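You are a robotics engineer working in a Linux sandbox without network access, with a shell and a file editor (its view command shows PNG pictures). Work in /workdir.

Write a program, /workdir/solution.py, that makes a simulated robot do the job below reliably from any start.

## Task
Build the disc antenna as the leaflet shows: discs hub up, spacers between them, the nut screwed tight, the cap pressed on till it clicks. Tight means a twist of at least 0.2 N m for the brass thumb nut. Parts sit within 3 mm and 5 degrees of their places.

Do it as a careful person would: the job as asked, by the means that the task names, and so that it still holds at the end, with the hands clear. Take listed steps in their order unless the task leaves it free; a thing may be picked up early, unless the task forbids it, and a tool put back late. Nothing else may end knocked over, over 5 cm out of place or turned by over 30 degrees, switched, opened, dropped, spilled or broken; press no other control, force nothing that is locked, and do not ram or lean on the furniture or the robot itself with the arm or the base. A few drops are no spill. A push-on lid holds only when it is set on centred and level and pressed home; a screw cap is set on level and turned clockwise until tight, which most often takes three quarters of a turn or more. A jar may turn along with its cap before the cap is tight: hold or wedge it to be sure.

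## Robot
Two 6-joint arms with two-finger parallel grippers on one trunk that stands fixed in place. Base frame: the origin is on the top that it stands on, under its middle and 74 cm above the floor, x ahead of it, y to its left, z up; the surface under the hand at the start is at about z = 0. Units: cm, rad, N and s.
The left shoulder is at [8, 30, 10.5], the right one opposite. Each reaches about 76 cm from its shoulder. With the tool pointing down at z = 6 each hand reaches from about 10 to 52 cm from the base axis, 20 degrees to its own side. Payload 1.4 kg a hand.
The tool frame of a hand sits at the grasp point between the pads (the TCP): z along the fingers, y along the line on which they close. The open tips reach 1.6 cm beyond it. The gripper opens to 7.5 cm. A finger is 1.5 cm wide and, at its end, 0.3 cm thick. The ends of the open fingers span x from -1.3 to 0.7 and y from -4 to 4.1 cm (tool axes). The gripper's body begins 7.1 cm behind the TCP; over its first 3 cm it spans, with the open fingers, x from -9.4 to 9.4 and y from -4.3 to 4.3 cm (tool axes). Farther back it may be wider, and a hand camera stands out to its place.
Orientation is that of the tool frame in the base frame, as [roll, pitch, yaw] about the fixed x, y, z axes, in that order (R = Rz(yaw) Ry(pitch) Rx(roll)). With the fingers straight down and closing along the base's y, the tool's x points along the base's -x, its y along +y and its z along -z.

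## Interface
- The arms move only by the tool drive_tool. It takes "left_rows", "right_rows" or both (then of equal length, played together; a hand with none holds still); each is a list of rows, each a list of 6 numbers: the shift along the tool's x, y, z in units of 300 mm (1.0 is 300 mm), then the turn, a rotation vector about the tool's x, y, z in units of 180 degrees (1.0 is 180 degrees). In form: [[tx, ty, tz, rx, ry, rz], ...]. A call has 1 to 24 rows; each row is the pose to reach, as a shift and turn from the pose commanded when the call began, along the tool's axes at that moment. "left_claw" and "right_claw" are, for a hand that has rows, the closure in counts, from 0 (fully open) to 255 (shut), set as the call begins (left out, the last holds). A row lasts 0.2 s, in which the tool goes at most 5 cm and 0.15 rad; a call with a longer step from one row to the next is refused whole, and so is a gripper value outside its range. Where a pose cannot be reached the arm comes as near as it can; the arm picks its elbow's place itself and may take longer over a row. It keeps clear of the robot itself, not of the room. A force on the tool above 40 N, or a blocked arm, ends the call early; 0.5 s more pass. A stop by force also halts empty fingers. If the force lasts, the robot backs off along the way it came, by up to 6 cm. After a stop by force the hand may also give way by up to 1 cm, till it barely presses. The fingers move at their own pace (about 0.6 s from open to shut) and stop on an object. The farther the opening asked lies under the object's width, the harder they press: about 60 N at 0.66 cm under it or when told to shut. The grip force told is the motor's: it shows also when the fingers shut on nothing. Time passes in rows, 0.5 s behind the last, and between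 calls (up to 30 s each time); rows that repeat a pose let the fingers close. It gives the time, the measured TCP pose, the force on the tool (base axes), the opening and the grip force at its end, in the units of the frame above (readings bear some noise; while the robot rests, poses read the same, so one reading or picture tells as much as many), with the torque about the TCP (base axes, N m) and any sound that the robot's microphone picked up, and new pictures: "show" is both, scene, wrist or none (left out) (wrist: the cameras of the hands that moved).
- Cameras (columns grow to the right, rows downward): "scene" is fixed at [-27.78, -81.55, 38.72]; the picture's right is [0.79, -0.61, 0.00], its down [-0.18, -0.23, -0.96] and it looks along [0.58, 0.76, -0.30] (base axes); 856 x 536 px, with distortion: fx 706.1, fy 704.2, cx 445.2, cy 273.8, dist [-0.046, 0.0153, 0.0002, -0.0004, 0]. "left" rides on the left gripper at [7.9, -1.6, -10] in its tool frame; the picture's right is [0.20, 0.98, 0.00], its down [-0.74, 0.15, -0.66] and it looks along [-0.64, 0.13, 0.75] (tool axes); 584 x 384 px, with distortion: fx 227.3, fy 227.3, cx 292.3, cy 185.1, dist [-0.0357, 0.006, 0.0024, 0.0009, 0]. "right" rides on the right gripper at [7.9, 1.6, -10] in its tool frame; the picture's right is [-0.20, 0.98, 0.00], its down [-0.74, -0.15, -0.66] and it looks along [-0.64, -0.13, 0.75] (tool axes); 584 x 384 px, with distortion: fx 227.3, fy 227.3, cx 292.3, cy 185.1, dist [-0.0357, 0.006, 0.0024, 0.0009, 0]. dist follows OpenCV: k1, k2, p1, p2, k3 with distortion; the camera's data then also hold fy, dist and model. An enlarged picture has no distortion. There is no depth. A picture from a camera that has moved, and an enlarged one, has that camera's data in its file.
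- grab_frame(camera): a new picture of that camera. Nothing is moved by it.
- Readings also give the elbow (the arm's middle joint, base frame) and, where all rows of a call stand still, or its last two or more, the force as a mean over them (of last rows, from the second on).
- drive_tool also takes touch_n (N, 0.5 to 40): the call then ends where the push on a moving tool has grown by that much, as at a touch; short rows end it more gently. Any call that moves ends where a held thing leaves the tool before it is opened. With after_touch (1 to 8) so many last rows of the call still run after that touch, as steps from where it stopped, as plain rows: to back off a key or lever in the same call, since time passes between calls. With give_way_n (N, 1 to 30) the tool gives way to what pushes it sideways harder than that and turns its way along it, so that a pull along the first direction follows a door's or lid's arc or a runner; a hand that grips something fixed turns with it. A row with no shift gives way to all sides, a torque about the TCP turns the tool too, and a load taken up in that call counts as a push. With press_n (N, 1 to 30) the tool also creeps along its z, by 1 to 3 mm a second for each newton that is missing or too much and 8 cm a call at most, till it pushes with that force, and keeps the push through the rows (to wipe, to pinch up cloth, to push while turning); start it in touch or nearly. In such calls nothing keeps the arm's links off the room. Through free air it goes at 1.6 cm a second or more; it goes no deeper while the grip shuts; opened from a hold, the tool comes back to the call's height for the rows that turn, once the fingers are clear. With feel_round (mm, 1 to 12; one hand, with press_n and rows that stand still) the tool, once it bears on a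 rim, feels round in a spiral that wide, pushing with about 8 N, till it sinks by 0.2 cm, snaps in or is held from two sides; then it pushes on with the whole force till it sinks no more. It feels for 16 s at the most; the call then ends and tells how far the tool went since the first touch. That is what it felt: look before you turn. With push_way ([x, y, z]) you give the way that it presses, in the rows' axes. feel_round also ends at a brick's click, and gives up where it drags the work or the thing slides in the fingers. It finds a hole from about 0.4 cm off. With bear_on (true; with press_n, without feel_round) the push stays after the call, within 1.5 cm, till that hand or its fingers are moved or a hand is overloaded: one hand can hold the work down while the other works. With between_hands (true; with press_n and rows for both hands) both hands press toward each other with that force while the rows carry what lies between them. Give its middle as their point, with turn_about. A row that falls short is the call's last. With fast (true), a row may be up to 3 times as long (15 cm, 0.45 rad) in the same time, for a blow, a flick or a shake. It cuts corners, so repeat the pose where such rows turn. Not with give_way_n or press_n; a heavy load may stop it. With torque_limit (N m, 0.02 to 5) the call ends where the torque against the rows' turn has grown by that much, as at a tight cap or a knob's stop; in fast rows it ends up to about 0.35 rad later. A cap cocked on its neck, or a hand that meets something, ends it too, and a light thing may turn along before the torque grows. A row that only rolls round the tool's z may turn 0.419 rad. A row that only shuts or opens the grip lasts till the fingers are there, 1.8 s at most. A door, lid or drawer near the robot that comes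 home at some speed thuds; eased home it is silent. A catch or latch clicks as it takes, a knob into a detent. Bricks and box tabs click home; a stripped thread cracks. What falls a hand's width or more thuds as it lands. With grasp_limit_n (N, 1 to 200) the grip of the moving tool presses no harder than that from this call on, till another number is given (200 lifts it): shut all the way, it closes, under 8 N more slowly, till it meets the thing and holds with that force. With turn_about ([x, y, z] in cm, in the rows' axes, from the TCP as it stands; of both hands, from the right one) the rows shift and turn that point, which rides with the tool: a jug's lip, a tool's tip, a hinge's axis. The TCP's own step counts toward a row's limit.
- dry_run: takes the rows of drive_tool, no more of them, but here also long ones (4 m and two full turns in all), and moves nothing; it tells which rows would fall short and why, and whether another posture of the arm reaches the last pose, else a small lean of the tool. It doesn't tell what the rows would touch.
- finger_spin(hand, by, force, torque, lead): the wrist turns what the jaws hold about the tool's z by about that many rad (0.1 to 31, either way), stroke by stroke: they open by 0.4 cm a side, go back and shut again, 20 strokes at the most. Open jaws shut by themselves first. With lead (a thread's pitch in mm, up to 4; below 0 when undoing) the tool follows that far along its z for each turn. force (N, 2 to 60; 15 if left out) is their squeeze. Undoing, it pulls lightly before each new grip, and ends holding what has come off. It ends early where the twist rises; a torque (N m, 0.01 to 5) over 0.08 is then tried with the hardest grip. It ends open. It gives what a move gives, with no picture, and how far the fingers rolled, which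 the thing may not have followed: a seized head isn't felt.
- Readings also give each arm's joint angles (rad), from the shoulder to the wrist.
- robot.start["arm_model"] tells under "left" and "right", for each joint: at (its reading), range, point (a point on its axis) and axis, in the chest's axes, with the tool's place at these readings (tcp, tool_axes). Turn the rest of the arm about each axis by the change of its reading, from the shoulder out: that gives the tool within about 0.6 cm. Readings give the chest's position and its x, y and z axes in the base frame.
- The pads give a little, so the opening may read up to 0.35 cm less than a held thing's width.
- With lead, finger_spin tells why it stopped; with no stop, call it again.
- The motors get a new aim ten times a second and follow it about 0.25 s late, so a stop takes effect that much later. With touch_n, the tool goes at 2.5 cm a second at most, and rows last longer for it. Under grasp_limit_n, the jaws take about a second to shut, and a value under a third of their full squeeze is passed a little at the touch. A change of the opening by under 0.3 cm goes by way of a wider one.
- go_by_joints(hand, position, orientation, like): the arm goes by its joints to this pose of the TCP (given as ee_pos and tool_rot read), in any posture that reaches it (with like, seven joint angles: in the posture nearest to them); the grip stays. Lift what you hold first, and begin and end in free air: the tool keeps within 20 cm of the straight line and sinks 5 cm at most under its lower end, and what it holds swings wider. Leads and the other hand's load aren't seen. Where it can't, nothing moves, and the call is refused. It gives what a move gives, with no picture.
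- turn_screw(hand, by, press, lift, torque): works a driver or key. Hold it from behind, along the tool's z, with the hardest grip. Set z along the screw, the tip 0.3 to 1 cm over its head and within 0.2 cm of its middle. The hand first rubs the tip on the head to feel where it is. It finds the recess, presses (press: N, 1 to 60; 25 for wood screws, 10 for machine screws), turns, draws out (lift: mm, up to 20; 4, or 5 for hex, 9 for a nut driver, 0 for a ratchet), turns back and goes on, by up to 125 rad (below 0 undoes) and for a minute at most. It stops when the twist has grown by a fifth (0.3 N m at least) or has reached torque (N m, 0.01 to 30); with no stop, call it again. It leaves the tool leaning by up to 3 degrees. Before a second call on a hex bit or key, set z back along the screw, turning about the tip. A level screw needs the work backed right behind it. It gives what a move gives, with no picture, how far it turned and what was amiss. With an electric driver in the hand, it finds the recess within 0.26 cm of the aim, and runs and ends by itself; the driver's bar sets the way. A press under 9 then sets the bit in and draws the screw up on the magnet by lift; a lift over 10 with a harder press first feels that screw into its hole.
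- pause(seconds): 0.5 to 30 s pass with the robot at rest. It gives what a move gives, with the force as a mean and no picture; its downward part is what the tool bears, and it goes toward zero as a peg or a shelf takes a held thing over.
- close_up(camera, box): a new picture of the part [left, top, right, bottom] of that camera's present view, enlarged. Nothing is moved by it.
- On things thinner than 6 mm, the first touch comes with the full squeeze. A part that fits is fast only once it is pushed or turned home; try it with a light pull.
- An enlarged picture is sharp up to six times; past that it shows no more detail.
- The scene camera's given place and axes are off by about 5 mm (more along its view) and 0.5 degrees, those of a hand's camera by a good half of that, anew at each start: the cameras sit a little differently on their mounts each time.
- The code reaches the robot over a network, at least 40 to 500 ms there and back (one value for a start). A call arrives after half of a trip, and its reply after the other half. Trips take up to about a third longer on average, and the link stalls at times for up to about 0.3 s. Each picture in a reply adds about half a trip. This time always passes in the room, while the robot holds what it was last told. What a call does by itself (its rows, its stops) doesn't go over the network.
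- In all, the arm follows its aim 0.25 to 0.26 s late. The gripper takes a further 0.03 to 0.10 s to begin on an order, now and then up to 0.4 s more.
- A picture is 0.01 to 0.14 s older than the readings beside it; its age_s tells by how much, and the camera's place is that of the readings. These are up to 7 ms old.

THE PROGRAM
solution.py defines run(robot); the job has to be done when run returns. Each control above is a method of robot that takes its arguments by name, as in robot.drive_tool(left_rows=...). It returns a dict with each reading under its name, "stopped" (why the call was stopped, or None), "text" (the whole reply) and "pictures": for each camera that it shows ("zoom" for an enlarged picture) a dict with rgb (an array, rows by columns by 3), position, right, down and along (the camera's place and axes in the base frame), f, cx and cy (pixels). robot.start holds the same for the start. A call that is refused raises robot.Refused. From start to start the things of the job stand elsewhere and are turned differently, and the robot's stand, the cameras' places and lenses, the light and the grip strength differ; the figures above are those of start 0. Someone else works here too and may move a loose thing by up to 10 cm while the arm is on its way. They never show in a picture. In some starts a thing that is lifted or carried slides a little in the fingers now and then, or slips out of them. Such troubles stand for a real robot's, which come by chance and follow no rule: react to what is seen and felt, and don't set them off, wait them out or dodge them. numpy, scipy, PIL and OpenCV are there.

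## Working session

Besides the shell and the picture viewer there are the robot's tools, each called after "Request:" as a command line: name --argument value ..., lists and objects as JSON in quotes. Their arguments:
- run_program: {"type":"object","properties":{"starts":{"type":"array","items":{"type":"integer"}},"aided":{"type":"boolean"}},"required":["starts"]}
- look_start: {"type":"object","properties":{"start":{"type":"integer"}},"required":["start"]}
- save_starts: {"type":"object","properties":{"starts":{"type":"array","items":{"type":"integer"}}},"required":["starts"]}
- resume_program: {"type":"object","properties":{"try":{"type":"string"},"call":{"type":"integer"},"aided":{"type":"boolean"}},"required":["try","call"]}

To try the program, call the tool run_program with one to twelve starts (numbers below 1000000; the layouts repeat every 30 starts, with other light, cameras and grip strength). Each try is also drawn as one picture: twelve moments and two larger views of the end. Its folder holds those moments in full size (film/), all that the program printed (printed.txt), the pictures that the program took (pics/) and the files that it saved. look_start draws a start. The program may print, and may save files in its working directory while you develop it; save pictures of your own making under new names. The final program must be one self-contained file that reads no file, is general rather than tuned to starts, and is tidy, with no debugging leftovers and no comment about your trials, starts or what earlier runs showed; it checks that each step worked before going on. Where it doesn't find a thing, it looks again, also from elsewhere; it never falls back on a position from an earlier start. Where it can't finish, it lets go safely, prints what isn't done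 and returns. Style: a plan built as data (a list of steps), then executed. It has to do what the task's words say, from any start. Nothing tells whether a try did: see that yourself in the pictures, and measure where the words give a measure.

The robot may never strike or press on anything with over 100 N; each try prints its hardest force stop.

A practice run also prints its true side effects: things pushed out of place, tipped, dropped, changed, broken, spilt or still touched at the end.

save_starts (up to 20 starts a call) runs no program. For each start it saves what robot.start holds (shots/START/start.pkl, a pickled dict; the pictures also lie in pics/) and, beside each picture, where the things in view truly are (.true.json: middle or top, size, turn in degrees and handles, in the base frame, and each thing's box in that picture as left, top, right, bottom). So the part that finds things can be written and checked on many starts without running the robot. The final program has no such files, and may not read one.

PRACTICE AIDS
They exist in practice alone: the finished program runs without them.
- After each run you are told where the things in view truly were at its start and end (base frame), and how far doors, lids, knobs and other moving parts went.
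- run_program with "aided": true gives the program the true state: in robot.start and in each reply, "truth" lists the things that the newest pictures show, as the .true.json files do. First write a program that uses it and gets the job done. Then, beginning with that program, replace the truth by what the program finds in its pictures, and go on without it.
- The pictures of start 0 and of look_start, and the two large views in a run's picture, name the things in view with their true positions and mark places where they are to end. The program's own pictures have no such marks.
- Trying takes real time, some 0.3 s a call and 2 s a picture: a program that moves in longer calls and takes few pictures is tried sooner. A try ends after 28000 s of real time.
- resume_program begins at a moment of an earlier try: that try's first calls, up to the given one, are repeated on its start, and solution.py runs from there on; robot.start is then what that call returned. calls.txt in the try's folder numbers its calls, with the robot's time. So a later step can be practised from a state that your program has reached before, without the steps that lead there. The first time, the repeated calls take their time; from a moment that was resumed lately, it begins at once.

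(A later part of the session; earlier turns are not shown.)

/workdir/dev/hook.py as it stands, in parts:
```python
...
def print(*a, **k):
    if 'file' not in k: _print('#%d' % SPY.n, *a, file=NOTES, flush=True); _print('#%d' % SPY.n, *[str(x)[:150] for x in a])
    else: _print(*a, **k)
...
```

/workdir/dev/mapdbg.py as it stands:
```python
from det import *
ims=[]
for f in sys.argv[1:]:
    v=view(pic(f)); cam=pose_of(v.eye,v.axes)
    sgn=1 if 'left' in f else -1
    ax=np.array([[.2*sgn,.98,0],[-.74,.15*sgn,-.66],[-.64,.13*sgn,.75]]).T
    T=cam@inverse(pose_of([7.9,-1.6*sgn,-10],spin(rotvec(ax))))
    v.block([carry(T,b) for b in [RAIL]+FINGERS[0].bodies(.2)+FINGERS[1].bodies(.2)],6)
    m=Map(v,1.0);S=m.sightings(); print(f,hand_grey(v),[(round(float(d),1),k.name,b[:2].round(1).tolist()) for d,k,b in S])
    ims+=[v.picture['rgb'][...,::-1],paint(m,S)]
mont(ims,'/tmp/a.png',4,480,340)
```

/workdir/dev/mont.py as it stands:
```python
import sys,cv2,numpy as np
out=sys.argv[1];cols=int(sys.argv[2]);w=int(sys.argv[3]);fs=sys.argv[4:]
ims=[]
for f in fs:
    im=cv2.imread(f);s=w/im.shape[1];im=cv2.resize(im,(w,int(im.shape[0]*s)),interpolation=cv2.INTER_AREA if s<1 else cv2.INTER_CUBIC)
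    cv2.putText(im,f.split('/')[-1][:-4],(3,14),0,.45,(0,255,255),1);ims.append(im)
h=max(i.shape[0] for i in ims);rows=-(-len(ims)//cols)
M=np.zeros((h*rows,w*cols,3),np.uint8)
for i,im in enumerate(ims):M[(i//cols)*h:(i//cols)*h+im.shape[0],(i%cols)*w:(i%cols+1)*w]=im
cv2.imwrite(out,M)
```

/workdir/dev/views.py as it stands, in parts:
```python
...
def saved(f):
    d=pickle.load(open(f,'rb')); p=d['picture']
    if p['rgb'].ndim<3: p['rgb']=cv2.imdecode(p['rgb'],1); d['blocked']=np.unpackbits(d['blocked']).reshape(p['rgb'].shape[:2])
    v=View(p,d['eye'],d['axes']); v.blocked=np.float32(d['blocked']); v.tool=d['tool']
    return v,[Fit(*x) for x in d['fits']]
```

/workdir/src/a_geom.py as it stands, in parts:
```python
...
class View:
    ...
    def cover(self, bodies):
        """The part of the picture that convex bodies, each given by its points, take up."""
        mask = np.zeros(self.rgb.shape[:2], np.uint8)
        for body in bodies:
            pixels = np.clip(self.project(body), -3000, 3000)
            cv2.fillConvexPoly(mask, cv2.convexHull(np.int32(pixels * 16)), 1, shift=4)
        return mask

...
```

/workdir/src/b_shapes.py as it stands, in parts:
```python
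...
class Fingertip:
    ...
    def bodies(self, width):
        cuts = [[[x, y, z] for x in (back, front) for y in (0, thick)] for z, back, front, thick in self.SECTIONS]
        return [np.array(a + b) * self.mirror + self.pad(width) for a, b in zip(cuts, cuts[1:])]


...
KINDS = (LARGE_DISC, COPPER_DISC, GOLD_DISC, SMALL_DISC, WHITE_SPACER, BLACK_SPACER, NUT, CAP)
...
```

```bash
cd /workdir/dev && sed -n 166,181p ../runs/037_start61/notes.txt | cut -c1-200; python mapdbg.py ../runs/037_start61/pics/{330,334,336,340}_right.png 2>&1 | cut -c1-500; python mont.py /tmp/b.png 2 600 ../runs/037_start61/o016[79]*.jpg ../runs/037_start61/o017[29]*.jpg; sed -n 102,134p ../runs/037_start61/notes.txt | cut -c1-200
```

```text
#264 ===== drop black spacer real 490 cpu 42
#266 sighting 0.04 [ 22.8  -36.81   0.4 ]
#267 inspect black spacer score 0.87 [ 0.1  -0.07 -0.12] [0.07 0.38] True
#267       learn [ 0.12 -0.07 -0.38] chi 0.6
#267 azimuth -30 0.15 lean 32.00 []
#268 !! ['heard: thud, thud']
#269 inspect black spacer score 0.83 [ 0.12 -0.1   0.12] [-1.63 -0.5 ] True
#269       learn [-0.12  1.63  0.5 ] chi 2.5
#272 inspect black spacer score 0.72 [-0.01  0.02  0.1 ] [-1.71 -0.45] True
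#272       learn [-0.1   1.71  0.45] chi 2.9
#275 down [ 0.04  0.01 -0.05 -0.06  0.01  0.2 ]
#276 gripped 1.33 54.20
#279 held score 0.89 [1.01 0.   2.15] [ 0.13  0.03 -0.11] [-0.64 -0.03  0.4 ] 1.33
#279   go via 1 room 0.0
#285 TRUTH black spacer [([33.1, -33.2, 1.1], 90), ([21.9, -27.1, 1.1], 90), ([29.4, -29.5, 1.4], 0)]
#286 ===== again black spacer real 535 cpu 44
../runs/037_start61/pics/330_right.png [33.459 32.357 31.44 ] [(0.1, 'small silver disc', [36.3, -23.2]), (0.3, 'black spacer', [21.7, -26.6]), (0.5, 'black spacer', [29.1, -29.0]), (0.6, 'white spacer', [19.8, -29.0]), (0.7, 'white spacer', [22.8, -28.9]), (1.5, 'gold disc', [36.3, -23.2]), (1.7, 'red cap', [19.8, -49.2]), (2.0, 'black spacer', [36.9, -48.7]), (2.1, 'black spacer', [33.5, -48.8]), (2.2, 'brass thumb nut', [20.3, -59.0]), (2.2, 'white spacer', [20.3, -62.1]), (2.3, 'brass thumb 
../runs/037_start61/pics/334_right.png [32.157 30.825 29.556] [(0.1, 'black spacer', [28.9, -29.2]), (0.3, 'red cap', [38.7, -35.2]), (0.3, 'brass thumb nut', [37.2, -30.4]), (0.6, 'white spacer', [22.5, -28.9]), (0.7, 'white spacer', [19.5, -29.0]), (0.8, 'black spacer', [32.3, -33.0]), (0.8, 'small silver disc', [24.1, 24.3]), (1.1, 'black spacer', [21.3, -26.9]), (1.4, 'black spacer', [20.6, 17.1]), (1.5, 'small silver disc', [29.2, 29.9]), (1.5, 'brass thumb nut', [38.6, -35.2]), (1.6, 'gold
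../runs/037_start61/pics/336_right.png [32.48  31.366 30.451] [(0.1, 'small silver disc', [36.4, -23.3]), (0.4, 'black spacer', [29.1, -29.2]), (0.6, 'white spacer', [19.8, -29.1]), (0.7, 'black spacer', [21.7, -26.9]), (0.7, 'white spacer', [22.8, -29.0]), (1.5, 'gold disc', [36.4, -23.3]), (1.7, 'red cap', [19.8, -49.3]), (2.1, 'white spacer', [40.0, -58.1]), (2.1, 'brass thumb nut', [20.3, -59.1]), (2.1, 'black spacer', [31.7, -49.0]), (2.1, 'black spacer', [36.1, -48.9]), (2.2, 'brass thumb 
../runs/037_start61/pics/340_right.png [29.54  28.29  27.171] [(0.1, 'black spacer', [29.0, -29.2]), (0.2, 'red cap', [38.6, -35.2]), (0.3, 'brass thumb nut', [37.2, -30.5]), (0.5, 'black spacer', [21.5, -26.8]), (0.6, 'white spacer', [22.5, -28.9]), (0.6, 'white spacer', [19.5, -29.1]), (0.8, 'black spacer', [32.3, -33.0]), (0.8, 'small silver disc', [24.2, 24.2]), (1.4, 'black spacer', [20.7, 17.8]), (1.5, 'brass thumb nut', [38.6, -35.2]), (1.7, 'small silver disc', [37.3, -30.4]), (1.7, 'gol
#164 ===== again white spacer real 305 cpu 25
#166 sighting 0.40 [ 27.88 -20.32   0.4 ]
#167 askew 0.69 [ 0.11 -0.06 -0.29] [-0.01 -0.01  1.  ] upright 0.69
#167 inspect white spacer score 0.69 [ 0.11 -0.06 -0.3 ] [ 0.5 -0.8] True
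#167       learn [ 0.3 -0.5  0.8] chi 2.8
#167 azimuth 60 2.14 lean 32.00 [[-3.1, 2.1], [-3.0, 2.2], [-2.6, 2.2], [-2.5, 2.1], [-2.4, 2.1], [-2.3, 2.2]]
#169 inspect white spacer score 0.69 [ 0.09 -1.38  0.8 ] [1.15 0.58] True
#169       learn [-0.8  -1.15 -0.58] chi 34.2
#172 inspect white spacer score 0.67 [-0.04 -0.23  0.79] [0.76 0.15] True
#172       learn [-0.79 -0.76 -0.15] chi 34.2
#175 down [0.06 0.   0.01 0.08 0.11 0.05]
#176 gripped 1.32 54.20
#179 held score 0.45 [ 0.74 -0.01  1.7 ] [ 0.15 -0.06 -0.11] [-0.4   1.61  0.26] 1.32
#180 held score 0.48 [ 0.74 -0.    1.71] [ 0.15 -0.06 -0.1 ] [-0.55  1.6   0.35] 1.32
#180 again white spacer: the white spacer is not seen upright in the fingers
#184 held score 0.51 [ 0.7  -0.01  1.77] [ 0.11 -0.07 -0.04] [-0.24  0.16  0.15] 1.32
#185 held score 0.53 [ 0.7  -0.01  1.76] [ 0.12 -0.06 -0.04] [-0.29  0.22  0.18] 1.32
#195 sighting 0.32 [ 28.13 -20.69   0.4 ]
#196 askew 0.71 [ 0.16  0.03 -0.43] [-0.02 -0.01  1.  ] upright 0.70
#196 inspect white spacer score 0.70 [ 0.69  0.34 -1.22] [ 2.97 -4.01] True
#196       learn [ 1.22 -2.97  4.01] chi 51.7
#202 sighting 0.29 [ 28.13 -20.81   0.4 ]
#203 askew 0.72 [ 0.2   0.08 -0.41] [-0.02 -0.    1.  ] upright 0.68
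#203 inspect white spacer score 0.68 [ 0.8   0.44 -1.29] [ 3.14 -4.14] True
#203       learn [ 1.29 -3.14  4.14] chi 54.2
#211 sighting 0.90 [ 28.1 -20.8   0.4]
#212 askew 0.86 [ 0.23 -1.09 -0.5 ] [-0.16 -0.17  0.97] upright 0.77
#212 inspect white spacer score 0.86 [ 0.23 -1.09 -0.5 ] [ 9.67 -9.27] False
#212 azimuth -100 8.91 lean 32.00 [[-1.8, 2.2], [-1.6, 2.3], [-1.5, 2.4], [-1.2, 2.3], [-1.1, 2.4], [-0.8, 2.3]]
#214 inspect white spacer score 0.81 [0.16 1.66 0.48] [ 0.07 -0.51] False
#217 inspect white spacer score 0.76 [-0.23 -0.27 -0.29] [-1.63 -0.23] False
#219 !! ['right OOR: row 1 (row 1: joint 6 at its end (1 is at the shoulder)']
#219 again white spacer: the right arm did not get there: out of reach
```

View /tmp/a.png

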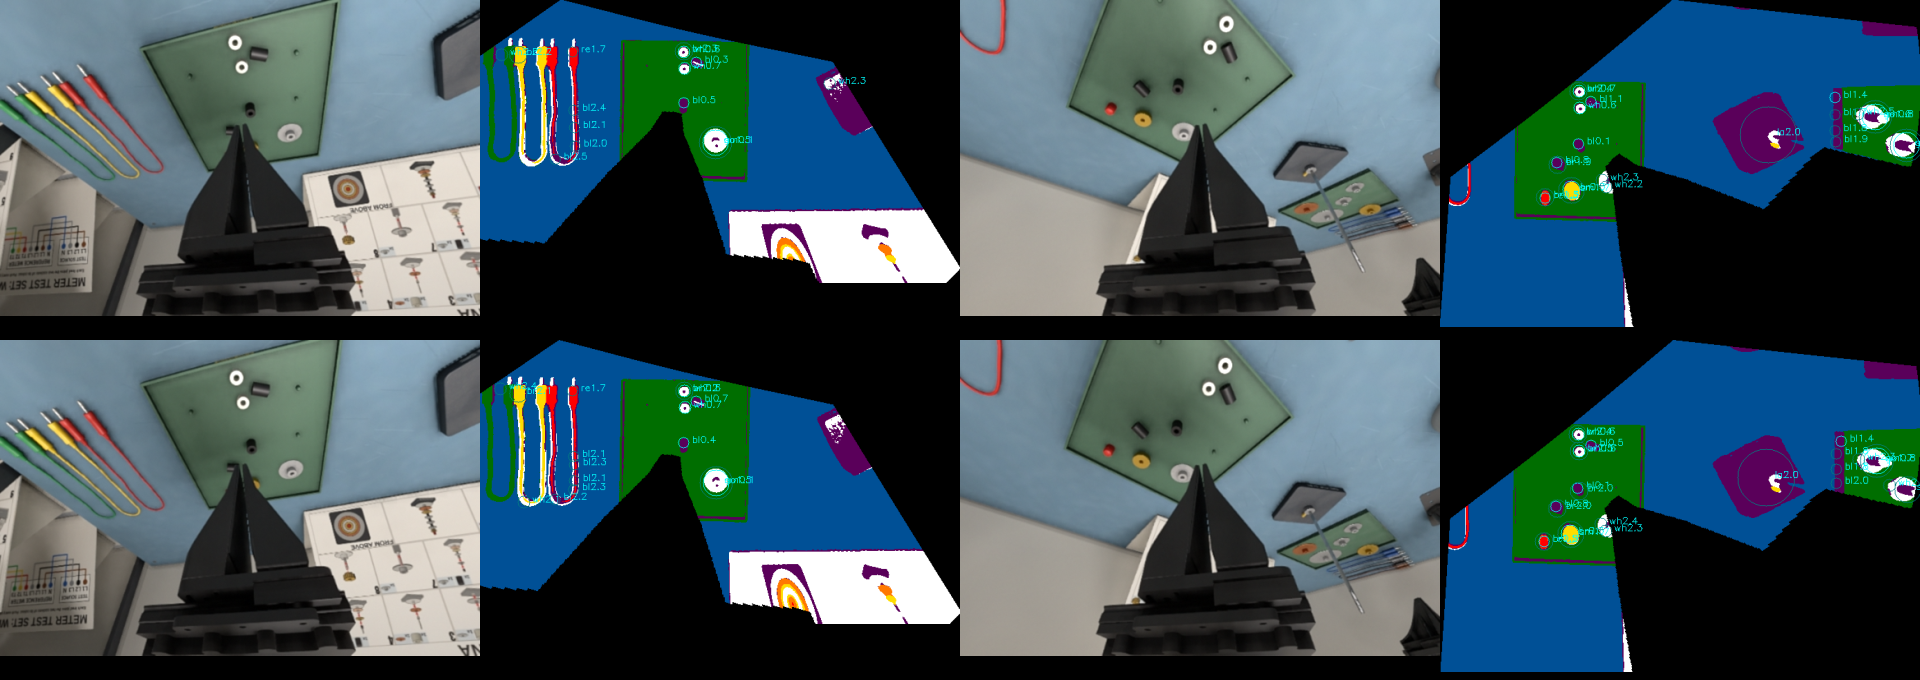

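View /tmp/b.png

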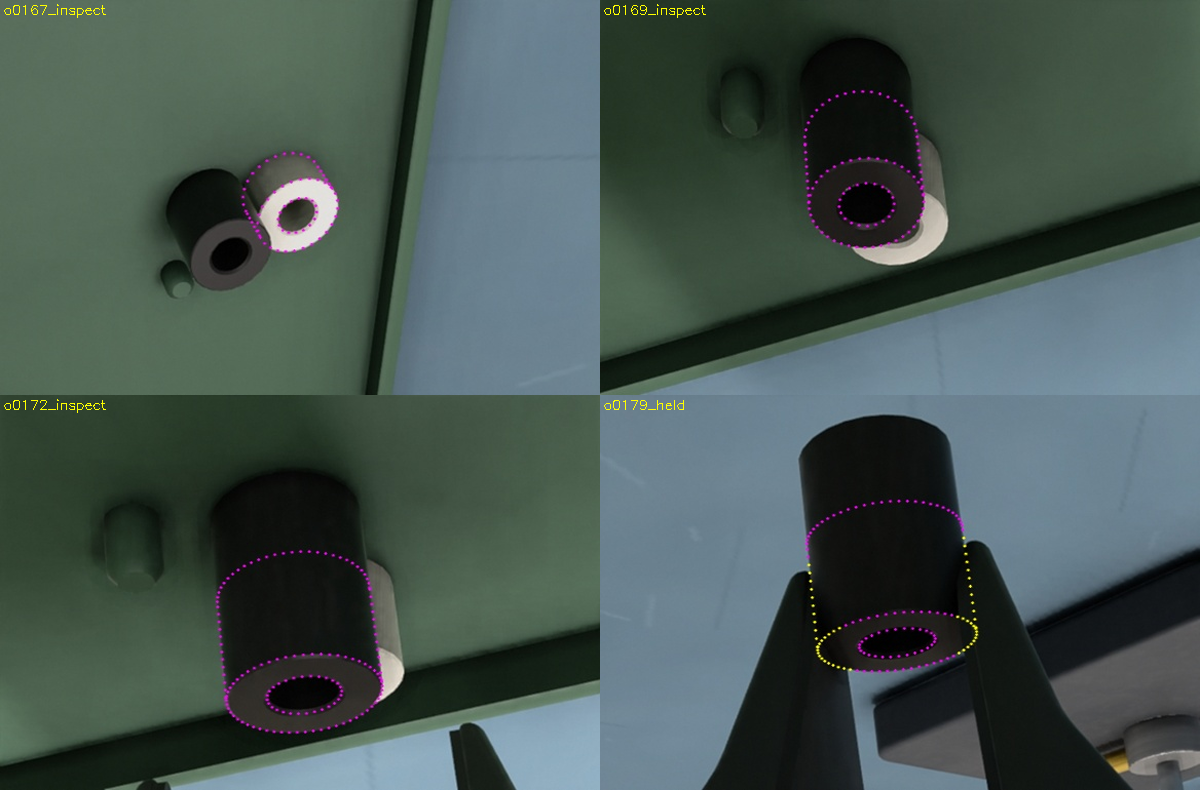

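```bash
cd /workdir && cat src/a_geom.py; cat dev/views.py
```

```text
import copy

import cv2
import numpy as np
from scipy import ndimage
from scipy.spatial.transform import Rotation

UP = np.array([0.0, 0.0, 1.0])
DEG = np.pi / 180
norm, inverse = np.linalg.norm, np.linalg.inv


# ---------------------------------------------------------------- geometry

def unit(v):
    return v / norm(v, axis=-1, keepdims=True)


def spin(rotvec):
    return cv2.Rodrigues(np.asarray(rotvec, float))[0]


def rotvec(R):
    return Rotation.from_matrix(R).as_rotvec()


def swing(a, b):
    """The shortest turn that takes the direction a to b."""
    c = np.cross(a, b)
    return spin(c * np.arctan2(norm(c), a @ b) / max(norm(c), 1e-12))


def angle(a, b):
    return np.arctan2(norm(np.cross(a, b)), a @ b)


def upright_frame(axis):
    return swing(UP, axis) if axis[2] > -0.999999 else np.diag([1.0, -1.0, -1.0])


def heading(azimuth):
    return np.array([np.cos(azimuth), np.sin(azimuth), 0.0])


def at_level(point, z):
    return np.r_[point[:2], z]


def leaning(azimuth, lean):
    """Tool axes for fingers that point down and lean toward an azimuth, closing level."""
    return spin(UP * azimuth) @ spin([0, -lean, 0]) @ np.diag([-1.0, 1.0, -1.0])


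def pose_of(position, axes):
    pose = np.eye(4)
    pose[:3, :3], pose[:3, 3] = axes, position
    return pose


def carry(pose, points):
    return np.asarray(points) @ pose[:3, :3].T + pose[:3, 3]


def shifted(pose, shift):
    return pose_of(pose[:3, 3] + shift, pose[:3, :3])


def turn_about(point, turn):
    return pose_of(point - turn @ point, turn)


def gap_between(a, b):
    """The shift and the turn, in base axes, that take pose a to pose b."""
    return np.r_[b[:3, 3] - a[:3, 3], rotvec(b[:3, :3] @ a[:3, :3].T)]


def nudged(pose, gap):
    return pose_of(pose[:3, 3] + gap[:3], spin(gap[3:]) @ pose[:3, :3])


def line(start, end, step, turn):
    """Poses from after start up to end, at most a step and a turn apart."""
    gap = gap_between(start, end)
    count = int(max(norm(gap[:3]) / step, norm(gap[3:]) / turn)) + 1
    return [nudged(start, gap * (i + 1) / count) for i in range(count)]


def room_beside(balls, posts):
    """The least gap between balls (x, y, z, radius) and upright posts (x, y, radius, top)."""
    balls, posts = balls[:, None], np.reshape(posts, (-1, 4))
    return (np.hypot(np.maximum(norm(balls[..., :2] - posts[:, :2], axis=2) - posts[:, 2], 0),
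                     np.maximum(balls[..., 2] - posts[:, 3], 0)) - balls[..., 3]).min(initial=99.0)


def room_between(balls, others):
    return (norm(balls[:, None, :3] - others[:, :3], axis=2) - balls[:, 3:] - others[:, 3]).min()


# ---------------------------------------------------------------- finding shapes in pictures

class View:
    """A picture with its camera, placed in some frame."""

    def __init__(self, picture, eye, axes):
        self.picture, self.eye, self.axes = picture, eye, axes
        self.rgb = picture["rgb"].astype(np.float32)
        self.size = np.array(self.rgb.shape[1::-1])
        self.focal = np.array([picture["f"], picture.get("fy", picture["f"])])
        self.centre = np.array([picture["cx"], picture["cy"]])
        self.dist = np.asarray(picture.get("dist", np.zeros(5)), float)
        self.blocked = np.zeros(self.rgb.shape[:2], np.float32)

    def bend(self, xy):
        k1, k2, p1, p2, k3 = self.dist
        x, y = xy[..., 0], xy[..., 1]
        r2 = np.minimum(x * x + y * y, 4.0)
        radial = 1 + r2 * (k1 + r2 * (k2 + r2 * k3))
        return np.stack([x * radial + 2 * p1 * x * y + p2 * (r2 + 2 * x * x),
                         y * radial + 2 * p2 * x * y + p1 * (r2 + 2 * y * y)], -1)

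    def project(self, points):
        local = (np.asarray(points) - self.eye) @ self.axes
        return self.bend(local[..., :2] / np.maximum(local[..., 2:], 0.1)) * self.focal + self.centre

    def rays(self, pixels):
        seen = (np.asarray(pixels, float) - self.centre) / self.focal
        xy = seen
        for _ in range(5):
            xy = xy + seen - self.bend(xy)
        return unit(np.concatenate([xy, np.ones_like(xy[..., :1])], -1)) @ self.axes.T

    def on_level(self, pixels, z):
        rays = self.rays(pixels)
        return self.eye + rays * (z - self.eye[2]) / np.minimum(rays[..., 2:], -0.02)

    def inside(self, pixels, margin=0):
        return np.all((pixels >= margin) & (pixels <= self.size - 1 - margin), -1)

    def clear(self, pixels, margin=0):
        return self.inside(pixels, margin) & (sample(self.blocked, pixels) == 0)

    def cover(self, bodies):
        """The part of the picture that convex bodies, each given by its points, take up."""
        mask = np.zeros(self.rgb.shape[:2], np.uint8)
        for body in bodies:
            pixels = np.clip(self.project(body), -3000, 3000)
            cv2.fillConvexPoly(mask, cv2.convexHull(np.int32(pixels * 16)), 1, shift=4)
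        return mask

    def block(self, bodies, margin=3):
        """Leave out of every search what these bodies hide."""
        self.blocked[cv2.dilate(self.cover(bodies), np.ones((2 * margin + 1,) * 2, np.uint8)) > 0] = 1

    def with_ripple(self, period):
        """The same view with a further colour: how strongly the picture ripples with this period in pixels."""
        light, phases = self.rgb.mean(2), np.arange(-7, 8) / 4
        shifts = [cv2.warpAffine(light, np.c_[np.eye(2), period * phase], light.shape[::-1],
                                 borderMode=cv2.BORDER_REPLICATE) for phase in phases]
        wave = np.hanning(17)[1:-1] / 8 * np.exp(2j * np.pi * phases)
        other = copy.copy(self)
        other.rgb = np.float32(np.dstack([self.rgb, 80 * np.tanh(np.abs(np.tensordot(wave, shifts, 1)) / 3)]))
        return other

    def scale(self, point):
        """Pixels to the centimetre at a point."""
        return self.focal[0] / max((point - self.eye) @ self.axes[:, 2], 0.1)


def sample(image, pixels):
    flat = pixels.reshape(len(pixels), -1, 2).astype(np.float32)
    values = cv2.remap(image, flat, None, cv2.INTER_LINEAR, borderMode=cv2.BORDER_REPLICATE)
    return values.reshape(pixels.shape[:-1] + image.shape[2:])


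class Solid:
    """A turned part: cones (radius below, radius above, from, to) and further rings (radius, height)."""

    def __init__(self, cones, rings=(), rims=True):
        self.cones = cones
        self.rings = sorted(set(rings) | {rim for c in cones for rim in ((c[0], c[2]), (c[1], c[3])) if rims})
        self.radius = max(max(c[:2]) for c in cones)
        self.height = max(c[3] for c in cones)
        self.middle = (self.height + min(c[2] for c in cones)) / 2

    def hides(self, points, eye):
        """Which points, in the part's own axes, lie behind or in it."""
        way = eye - points
        way[:, 2] = np.where(np.abs(way[:, 2]) < 1e-6, 1e-6, way[:, 2])
        nearest = -(points[:, :2] * way[:, :2]).sum(1) / np.maximum((way[:, :2] ** 2).sum(1), 1e-9)
        hidden = np.zeros(len(points), bool)
        for r0, r1, z0, z1 in self.cones:
            a, b = (z0 + 0.002 - points[:, 2]) / way[:, 2], (z1 - 0.002 - points[:, 2]) / way[:, 2]
            first, last = np.maximum(np.minimum(a, b), 0), np.maximum(a, b)
            for t in (first, last, np.clip(nearest, first, last)):
                p = points + way * t[:, None]
                radius = r0 + (r1 - r0) * (p[:, 2] - z0) / (z1 - z0)
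                hidden |= (last > first) & (norm(p[:, :2], axis=1) < radius - 0.002)
        return hidden

    def edges(self, base, axis, eye, step):
        """Visible edge points about a step apart, and their directions."""
        frame = upright_frame(axis)
        eye = (eye - base) @ frame
        facing = np.arctan2(eye[1], eye[0])
        arcs = [(r, z, np.linspace(0, 2 * np.pi, int(np.clip(2 * np.pi * r / step, 16, 200)), endpoint=False))
                for r, z in self.rings]
        points = [np.c_[r * np.cos(a), r * np.sin(a), 0 * a + z] for r, z, a in arcs]
        ways = [np.c_[-np.sin(a), np.cos(a), 0 * a] for _, _, a in arcs]
        for r0, r1, z0, z1 in self.cones:
            at_eye = (r0 + (r1 - r0) * (eye[2] - z0) / (z1 - z0)) / max(norm(eye[:2]), 1e-6)
            count = int((z1 - z0) / step)
            if abs(at_eye) < 1 and count:
                t = (np.arange(count)[:, None] + 0.5) / count
                for side in (-1, 1):
                    out = heading(facing + side * np.arccos(at_eye))
                    low, high = out * r0 + UP * z0, out * r1 + UP * z1
                    points.append(low + (high - low) * t)
                    ways.append(np.tile(unit(high - low), (count, 1)))
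        points, ways = np.vstack(points), np.vstack(ways)
        seen = ~self.hides(points, eye)
        return base + points[seen] @ frame.T, ways[seen] @ frame.T

    def bodies(self, base, axis):
        ring = np.array([heading(a) for a in np.arange(40) * np.pi / 20])
        return [base + np.vstack([ring * r0 + UP * z0, ring * r1 + UP * z1]) @ upright_frame(axis).T
                for r0, r1, z0, z1 in self.cones]


def edge_candidates(image, pixels, normals, reach):
    """For each pixel, the offsets along its normal at which the picture has edges, and their strength."""
    steps = np.arange(-reach - 1, reach + 1.01, 0.5)
    along = np.array([-1.5, 0, 1.5])[:, None] * (normals[:, None, None, ::-1] * [1, -1])
    cuts = sample(image, pixels[:, None, None] + steps[:, None, None] * normals[:, None, None] + along).mean(2)
    slope = norm(ndimage.gaussian_filter1d(cuts, 1.4, axis=1, order=1, mode="nearest"), axis=2) * 2
    before, here, after = slope[:, :-2], slope[:, 1:-1], slope[:, 2:]
    peak = (here > before) & (here >= after)
    offsets = steps[1:-1] + 0.25 * (before - after) / np.minimum(before - 2 * here + after, -1e-6)
    strength = np.where(peak & (here > 1.5), (here - 1.5) / (np.abs(here) + 6.0), 0)
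    best = np.argsort(-strength, 1)[:, :6]
    return np.take_along_axis(offsets, best, 1), np.take_along_axis(strength, best, 1)


def rigid_slopes(view, points, ways, pivot):
    """Pixels and normals of edge points, and their shift along the normal for a small rigid motion."""
    pixels = view.project(points)
    normals = unit(view.project(points + 0.01 * ways) - pixels + 1e-9)[:, ::-1] * [1, -1]
    shift = np.stack([((view.project(points + 0.01 * e) - pixels) * normals).sum(1) * 100
                      for e in np.eye(3)], 1)
    return pixels, normals, np.hstack([shift, np.cross(points - pivot, shift)])


def settle_edges(slopes, offsets, strength, prior, pull, start, widths):
    """Soft matching of model edges to picture edges, ever narrower; gives the motion and its certainty."""
    motion = start
    for width in widths:
        for _ in range(3):
            miss = offsets - (slopes @ motion)[:, None]
            odds = strength * np.exp(-0.5 * (miss / width) ** 2)
            share = odds / (odds.sum(1, keepdims=True) + 0.08)
            weight = share.sum(1) / (3 * width) ** 2
            certainty = (slopes.T * weight) @ slopes
            motion = np.linalg.solve(certainty + prior,
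                                     slopes.T @ (share * offsets).sum(1) / (3 * width) ** 2 + prior @ pull)
    miss = offsets - (slopes @ motion)[:, None]
    support = (np.minimum(strength / 0.4, 1) * np.exp(-0.5 * (miss / 1.0) ** 2)).max(1)
    return motion, certainty, support


class Fit:
    """Where a part is: the middle of its underside, its axis, and the share of its edges that were found."""

    def __init__(self, base, axis, score=0.0, certainty=None):
        self.base, self.axis, self.score, self.certainty = base, axis, score, certainty

    def carried(self, pose):
        return Fit(carry(pose, self.base), pose[:3, :3] @ self.axis, self.score)


def nodding(view, base, axis):
    """The motion in which a part tips toward the camera."""
    return np.r_[0, 0, 0, unit(np.cross(axis, view.eye - base))]


def fit_solid(view, solid, base, axis, shift_sd, turn_sd, reach, nod_sd=np.inf):
    """Lay a part's edges on those of the picture, starting at most reach pixels off."""
    nod = nodding(view, base, axis) / nod_sd
    prior = np.diag(1 / np.r_[np.ones(3) * shift_sd, np.ones(3) * turn_sd] ** 2) + np.outer(nod, nod)
    middle = first_middle = base + axis * solid.middle
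    first_axis, fit = axis, Fit(base, axis)
    for reach in (reach, max(reach / 2, 3), 3):
        points, ways = solid.edges(fit.base, fit.axis, view.eye, 4 / view.scale(middle))
        pixels, normals, slopes = rigid_slopes(view, points, ways, middle)
        usable = view.clear(pixels, 3)
        if usable.sum() < 12:
            return Fit(base, axis)
        offsets, strength = edge_candidates(view.rgb, pixels[usable], normals[usable], reach)
        motion, certainty, support = settle_edges(
            slopes[usable], offsets, strength, prior, np.r_[first_middle - middle, np.cross(fit.axis, first_axis)],
            np.zeros(6), np.geomspace(reach / 2, 0.6, 5))
        middle, new_axis = middle + motion[:3], spin(motion[3:]) @ fit.axis
        fit = Fit(middle - new_axis * solid.middle, new_axis, support.mean(), certainty)
    return fit


def edge_field(image):
    """The direction of the picture's edges as a doubled angle, of length one where they are strong."""
    smooth = cv2.GaussianBlur(image, (0, 0), 1.0)
    gx, gy = cv2.Sobel(smooth, -1, 1, 0) / 8, cv2.Sobel(smooth, -1, 0, 1) / 8
    xx, yy, xy = (gx * gx).sum(2), (gy * gy).sum(2), (gx * gy).sum(2)
    return np.dstack([xx - yy, 2 * xy]) / (xx + yy + 12)[..., None]


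def likely_places(view, solid, base, axis, spread, count=3):
    """Slide a part's outline over the picture, nearer and farther too, up to spread cm from a guess."""
    middle = base + axis * solid.middle
    scale, distance = view.scale(middle), norm(middle - view.eye)
    shrink = max(1.0, solid.radius * scale / 45)
    field = edge_field(cv2.resize(view.rgb, None, fx=1 / shrink, fy=1 / shrink, interpolation=cv2.INTER_AREA))
    field *= 1 - cv2.resize(view.blocked, field.shape[1::-1])[..., None]
    reach = int(spread * scale / shrink) + 2
    margin = 2 * reach + 1
    field = np.pad(field, ((margin, margin), (margin, margin), (0, 0)))
    extent = max(2 * solid.radius, 2 * (solid.height - solid.middle)) * scale / shrink
    steps = int(spread / distance * extent / 4)
    found = []
    for depth in distance + np.arange(-steps, steps + 1) * 4 * distance / extent:
        centre = view.eye + unit(middle - view.eye) * depth
        points, ways = solid.edges(centre - axis * solid.middle, axis, view.eye, 4 * shrink / scale)
        pixels = view.project(points)
        way = unit(view.project(points + 0.01 * ways) - pixels + 1e-9)
        doubled = np.float32(np.c_[way[:, 1] ** 2 - way[:, 0] ** 2, -2 * way[:, 0] * way[:, 1]])
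        corners = np.int32(np.round((pixels + 0.5) / shrink - 0.5)) + margin - reach
        usable = np.all((corners >= 0) & (corners + margin <= field.shape[1::-1]), 1)
        score = np.zeros((margin, margin), np.float32)
        for (x, y), direction in zip(corners[usable], doubled[usable]):
            score += field[y:y + margin, x:x + margin] @ direction / len(points)
        for _ in range(count):
            _, best, _, (x, y) = cv2.minMaxLoc(score)
            pixel = view.project(centre) + np.array([x - reach, y - reach]) * shrink
            found.append((best, pixel, view.eye + view.rays(pixel) * depth - axis * solid.middle))
            cv2.circle(score, (x, y), 5, -1, -1)
    places = []
    for _, pixel, place in sorted(found, key=lambda f: -f[0]):
        if len(places) < count and all(norm(pixel - p) > 5 * shrink for p, _ in places):
            places.append((pixel, place))
    return [place for _, place in places], 5 * shrink


def best_fit(fits):
    return max(fits, key=lambda fit: fit.score)


def find_solid(view, solid, base, axis, spread, turn_sd, count=3):
    """The best fit of a part within spread cm of a guess."""
    places, reach = likely_places(view, solid, base, axis, spread, count)
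    return best_fit(fit_solid(view, solid, place, axis, 1.0, turn_sd, reach) for place in places)
import sys; sys.path[:0]=['dev']
from dims import *
def saved(f):
    d=pickle.load(open(f,'rb')); p=d['picture']
    if p['rgb'].ndim<3: p['rgb']=cv2.imdecode(p['rgb'],1); d['blocked']=np.unpackbits(d['blocked']).reshape(p['rgb'].shape[:2])
    v=View(p,d['eye'],d['axes']); v.blocked=np.float32(d['blocked']); v.tool=d['tool']
    return v,[Fit(*x) for x in d['fits']]
```

```bash
cd /workdir && cat > dev/tone.py <<'E'
import sys,glob,re; sys.path[:0]=['dev']
from views import *
import collections
K={k.name:k for k in KINDS}; R=collections.defaultdict(list)
for d in sorted(glob.glob('runs/03[3-7]_*')):
    for l in open(d+'/notes.txt'):
        m=re.match(r'#(\d+) inspect (.*) score ([\d.]+)',l)
        if m and float(m[3])>.57 and m[2] in('white spacer','black spacer','red cap'):
            f='%s/o%04d_inspect.pkl'%(d,int(m[1]))
            try: v,(fit,)=saved(f)
            except Exception as e: continue
            k=K[m[2]]; c=v.cover(k.solid.bodies(fit.base,fit.axis))>0; free=v.blocked==0
            inner=ndimage.binary_erosion(c,iterations=2)&free; ring=ndimage.binary_dilation(c,iterations=25)&~c&free
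            g=v.rgb[...,1]
            if inner.sum()<10: continue
            R[m[2]].append((np.median(g[inner])/np.median(g[ring]),np.percentile(g[inner],85)/np.median(g[ring]),np.median(v.rgb[...,0][inner]+3)/np.median(g[inner]+3),f))
for k,r in R.items():
    print(k,len(r))
    for j in range(3):
        r.sort(key=lambda x:x[j]); print('  ',j,[(round(float(x[j]),2),x[3][5:-12]) for x in r[:5]],[round(float(x[j]),2) for x in r[len(r)//2:len(r)//2+1]+r[-5:]])
E
python dev/tone.py
```

```text
black spacer 125
   0 [(0.18, '033_start89/o0013'), (0.18, '033_start89/o0358'), (0.18, '033_start89/o0014'), (0.19, '033_start89/o0271'), (0.19, '033_start67/o0282')] [0.24, 0.58, 0.6, 0.92, 0.94, 0.94]
   1 [(0.37, '033_start89/o0363'), (0.38, '033_start88/o0356'), (0.38, '033_start63/o0292'), (0.39, '033_start64/o0278'), (0.4, '033_start71/o0457')] [0.59, 0.93, 1.03, 1.04, 1.04, 1.04]
   2 [(0.71, '033_start67/o0455'), (0.72, '033_start75/o0015'), (0.72, '033_start89/o0360'), (0.73, '033_start67/o0368'), (0.73, '033_start75/o0374')] [0.83, 0.94, 0.94, 1.03, 1.03, 1.04]
white spacer 120
   0 [(0.21, '033_start68/o0297'), (0.21, '033_start68/o0305'), (0.21, '033_start68/o0288'), (0.27, '037_start61/o0169'), (0.37, '037_start61/o0172')] [1.45, 2.4, 2.4, 2.48, 2.66, 2.71]
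   1 [(0.49, '037_start61/o0169'), (0.57, '033_start68/o0288'), (0.79, '037_start61/o0172'), (0.88, '033_start68/o0297'), (0.89, '033_start68/o0305')] [2.14, 2.82, 2.9, 3.27, 3.39, 3.44]
   2 [(0.79, '033_start66/o0313'), (0.85, '037_start61/o0169'), (0.88, '037_start61/o0172'), (0.9, '033_start68/o0305'), (0.91, '033_start68/o0288')] [1.0, 1.05, 1.05, 1.05, 1.05, 1.05]
red cap 72
   0 [(0.29, '033_start89/o0824'), (0.3, '033_start89/o0829'), (0.31, '037_start61/o0053'), (0.31, '033_start63/o0833'), (0.31, '036_start68/o0093')] [0.38, 0.6, 0.62, 0.62, 0.62, 0.62]
   1 [(0.43, '033_start89/o0829'), (0.46, '037_start61/o0053'), (0.51, '033_start67/o0831'), (0.51, '036_start68/o0093'), (0.51, '036_start66/o0077')] [0.65, 0.87, 0.88, 0.88, 0.91, 0.92]
   2 [(2.54, '036_start66/o0095'), (2.59, '036_start66/o0123'), (2.79, '036_start66/o0120'), (2.79, '036_start66/o0092'), (2.85, '037_start66/o0057')] [3.76, 4.29, 4.29, 4.32, 4.33, 4.39]
```

```bash
cd /workdir && sed -i 's/for x in r\[len(r)\/\/2:len(r)\/\/2+1\]+r\[-5:\]\])/for x in r[5:9]+r[len(r)\/\/2:len(r)\/\/2+1]],[(round(float(x[j]),2),x[3][5:-12]) for x in r[-6:]])/' dev/tone.py && python dev/tone.py | cut -c1-520; cd dev; python mont.py /tmp/b.png 3 450 ../runs/033_start68/o0288_inspect.jpg ../runs/033_start68/o0297_inspect.jpg ../runs/033_start66/o0313_inspect.jpg
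```

```text
black spacer 125
   0 [(0.18, '033_start89/o0013'), (0.18, '033_start89/o0358'), (0.18, '033_start89/o0014'), (0.19, '033_start89/o0271'), (0.19, '033_start67/o0282')] [0.19, 0.19, 0.2, 0.2, 0.24] [(0.52, '033_start63/o0466'), (0.58, '033_start89/o0450'), (0.6, '033_start67/o0280'), (0.92, '036_start68/o0014'), (0.94, '033_start68/o0014'), (0.94, '037_start68/o0014')]
   1 [(0.37, '033_start89/o0363'), (0.38, '033_start88/o0356'), (0.38, '033_start63/o0292'), (0.39, '033_start64/o0278'), (0.4, '033_start71/o0457')] [0.43, 0.45, 0.45, 0.45, 0.59] [(0.92, '033_start67/o0280'), (0.93, '033_start62/o0471'), (1.03, '033_start62/o0474'), (1.04, '036_start68/o0014'), (1.04, '033_start68/o0014'), (1.04, '037_start68/o0014')]
   2 [(0.71, '033_start67/o0455'), (0.72, '033_start75/o0015'), (0.72, '033_start89/o0360'), (0.73, '033_start67/o0368'), (0.73, '033_start75/o0374')] [0.75, 0.75, 0.75, 0.75, 0.83] [(0.94, '033_start76/o0366'), (0.94, '033_start76/o0450'), (0.94, '033_start76/o0453'), (1.03, '033_start68/o0014'), (1.03, '036_start68/o0014'), (1.04, '037_start68/o0014')]
white spacer 120
   0 [(0.21, '033_start68/o0297'), (0.21, '033_start68/o0305'), (0.21, '033_start68/o0288'), (0.27, '037_start61/o0169'), (0.37, '037_start61/o0172')] [0.75, 0.87, 0.89, 0.93, 1.45] [(2.36, '037_start68/o0132'), (2.4, '037_start68/o0140'), (2.4, '033_start64/o0100'), (2.48, '037_start61/o0217'), (2.66, '037_start68/o0135'), (2.71, '037_start68/o0137')]
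   1 [(0.49, '037_start61/o0169'), (0.57, '033_start68/o0288'), (0.79, '037_start61/o0172'), (0.88, '033_start68/o0297'), (0.89, '033_start68/o0305')] [1.0, 1.02, 1.04, 1.07, 2.14] [(2.78, '033_start64/o0188'), (2.82, '037_start68/o0135'), (2.9, '037_start68/o0137'), (3.27, '037_start68/o0159'), (3.39, '037_start61/o0217'), (3.44, '037_start61/o0214')]
   2 [(0.79, '033_start66/o0313'), (0.85, '037_start61/o0169'), (0.88, '037_start61/o0172'), (0.9, '033_start68/o0305'), (0.91, '033_start68/o0288')] [0.91, 0.92, 0.93, 0.93, 1.0] [(1.04, '033_start68/o0286'), (1.05, '033_start71/o0185'), (1.05, '033_start71/o0091'), (1.05, '033_start68/o0096'), (1.05, '033_start71/o0188'), (1.05, '033_start71/o0094')]
red cap 72
   0 [(0.29, '033_start89/o0824'), (0.3, '033_start89/o0829'), (0.31, '037_start61/o0053'), (0.31, '033_start63/o0833'), (0.31, '036_start68/o0093')] [0.32, 0.33, 0.33, 0.33, 0.38] [(0.58, '036_start68/o0068'), (0.6, '037_start68/o0083'), (0.62, '037_start68/o0085'), (0.62, '037_start68/o0087'), (0.62, '037_start68/o0070'), (0.62, '037_start68/o0068')]
   1 [(0.43, '033_start89/o0829'), (0.46, '037_start61/o0053'), (0.51, '033_start67/o0831'), (0.51, '036_start68/o0093'), (0.51, '036_start66/o0077')] [0.53, 0.53, 0.53, 0.55, 0.65] [(0.87, '037_start68/o0085'), (0.87, '037_start68/o0068'), (0.88, '037_start68/o0087'), (0.88, '036_start68/o0068'), (0.91, '037_start68/o0090'), (0.92, '037_start68/o0073')]
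   2 [(2.54, '036_start66/o0095'), (2.59, '036_start66/o0123'), (2.79, '036_start66/o0120'), (2.79, '036_start66/o0092'), (2.85, '037_start66/o0057')] [2.89, 2.95, 2.99, 3.33, 3.76] [(4.29, '037_start61/o0123'), (4.29, '033_start64/o0851'), (4.29, '037_start61/o0048'), (4.32, '033_start64/o0854'), (4.33, '036_start68/o0093'), (4.39, '033_start64/o0849')]
```

View /tmp/b.png

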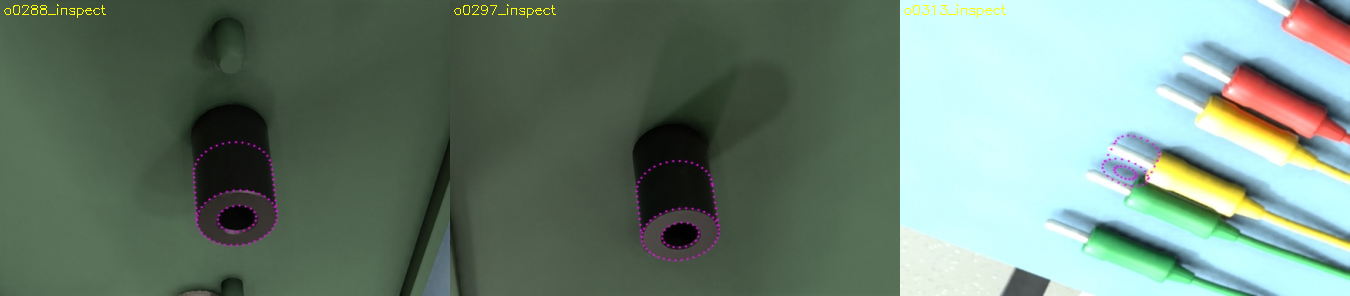

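```bash
cd /workdir && grep -n -E '^#([4-9][0-9]|10[0-9]) ' runs/037_start68/notes.txt | cut -c1-200 | sed -n 8,60p; cd dev; python mont.py /tmp/b.png 3 450 ../runs/037_start68/o0068_inspect.jpg ../runs/037_start68/o0070_inspect.jpg ../runs/037_start68/o0073_inspect.jpg
```

```text
41:#48 inspect red cap score 0.85 [ 0.27 -0.37  0.07] [-0.51 -2.46] True
42:#48       learn [-0.06  0.51  2.46] chi 0.5
43:#51 inspect red cap score 0.80 [ 0.13 -0.05 -0.07] [-0.22 -1.79] True
44:#51       learn [0.07 0.22 1.79] chi 0.4
45:#54 down [ 0.03 -0.07 -0.07  0.    0.12 -0.18]
46:#55 gripped 1.26 49.70
47:#58 held score 0.89 [ 0.64 -0.03  2.  ] [-0.03 -0.1   0.06] [ 0.4  -1.   -0.25] 1.26
48:#63 TRUTH red cap [([37.3, -27.2, 1.1], 90)]
49:#63 ===== again red cap real 94 cpu 9
50:#65 sighting 0.61 [ 36.19 -27.01   0.4 ]
51:#66 askew 0.80 [ 0.61 -0.16  0.82] [-0.96  0.29  0.05] upright 0.52
52:#66 inspect red cap score 0.80 [ 0.61 -0.16  0.82] [-16.55 -54.77] False
53:#66 stand up 7.39 3.14 -14.00 False
54:#68 askew 0.90 [ 0.81 -0.52  0.76] [-0.95  0.31  0.04] upright 0.57
55:#68 inspect red cap score 0.90 [ 0.81 -0.52  0.76] [-17.68 -54.45] False
56:#68 stand up 7.52 3.14 -14.00 False
57:#70 inspect red cap score 0.89 [-0.04 -0.13  0.05] [-17.95 -54.36] False
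58:#73 inspect red cap score 0.80 [0.04 0.08 0.01] [-17.75 -54.44] False
59:#76 down [ 0.02 -0.01  0.52  0.5  -0.28 -0.18]
60:#76 again red cap: the fingers do not get down beside the red cap
61:#82 sighting 0.58 [ 36.19 -27.01   0.4 ]
62:#83 askew 0.84 [ 0.6  -0.16  0.8 ] [-0.95  0.3   0.05] upright 0.62
63:#83 inspect red cap score 0.84 [ 0.6  -0.16  0.8 ] [-17.   -54.63] False
64:#83 stand up 7.45 3.14 -14.00 False
65:#85 askew 0.90 [ 0.74 -0.51  0.81] [-0.95  0.31  0.04] upright 0.55
66:#85 inspect red cap score 0.90 [ 0.74 -0.51  0.81] [-17.75 -54.43] False
67:#85 stand up 7.53 3.14 -14.00 False
68:#87 inspect red cap score 0.90 [ 0.06 -0.17  0.03] [-18.01 -54.35] False
69:#90 inspect red cap score 0.81 [-0.01 -0.04 -0.05] [-18.07 -54.33] False
70:#93 down [ 0.01  0.06  0.52  0.44 -0.09 -0.22]
71:#93 again red cap: the fingers do not get down beside the red cap
72:#93 red cap False
73:#94 TRUTH red cap [([37.3, -27.1, 1.1], 90)]
74:#94 ===== drop white spacer real 145 cpu 17
75:#100 sighting 0.06 [ 17.63 -19.01   0.4 ]
76:#101 inspect white spacer score 0.88 [ 0.   -0.07 -0.14] [1.15 0.68] True
77:#101       learn [ 0.14 -1.15 -0.68] chi 1.3
78:#101 azimuth 50 1.59 lean 32.00 [[-0.9, -1.0], [-0.9, -1.0], [-0.9, -1.0], [-0.9, -1.0], [-0.9, -1.1]]
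79:#102 !! ['heard: thud']
80:#103 inspect white spacer score 0.15 [-0.84  0.69 -1.49] [-1.87 -0.47] True
81:#103 drop white spacer: the white spacer is no longer seen where it was
82:#105   go via 1 room 0.0
83:#109 sighting 0.11 [ 21.56 -24.9    0.4 ]
```

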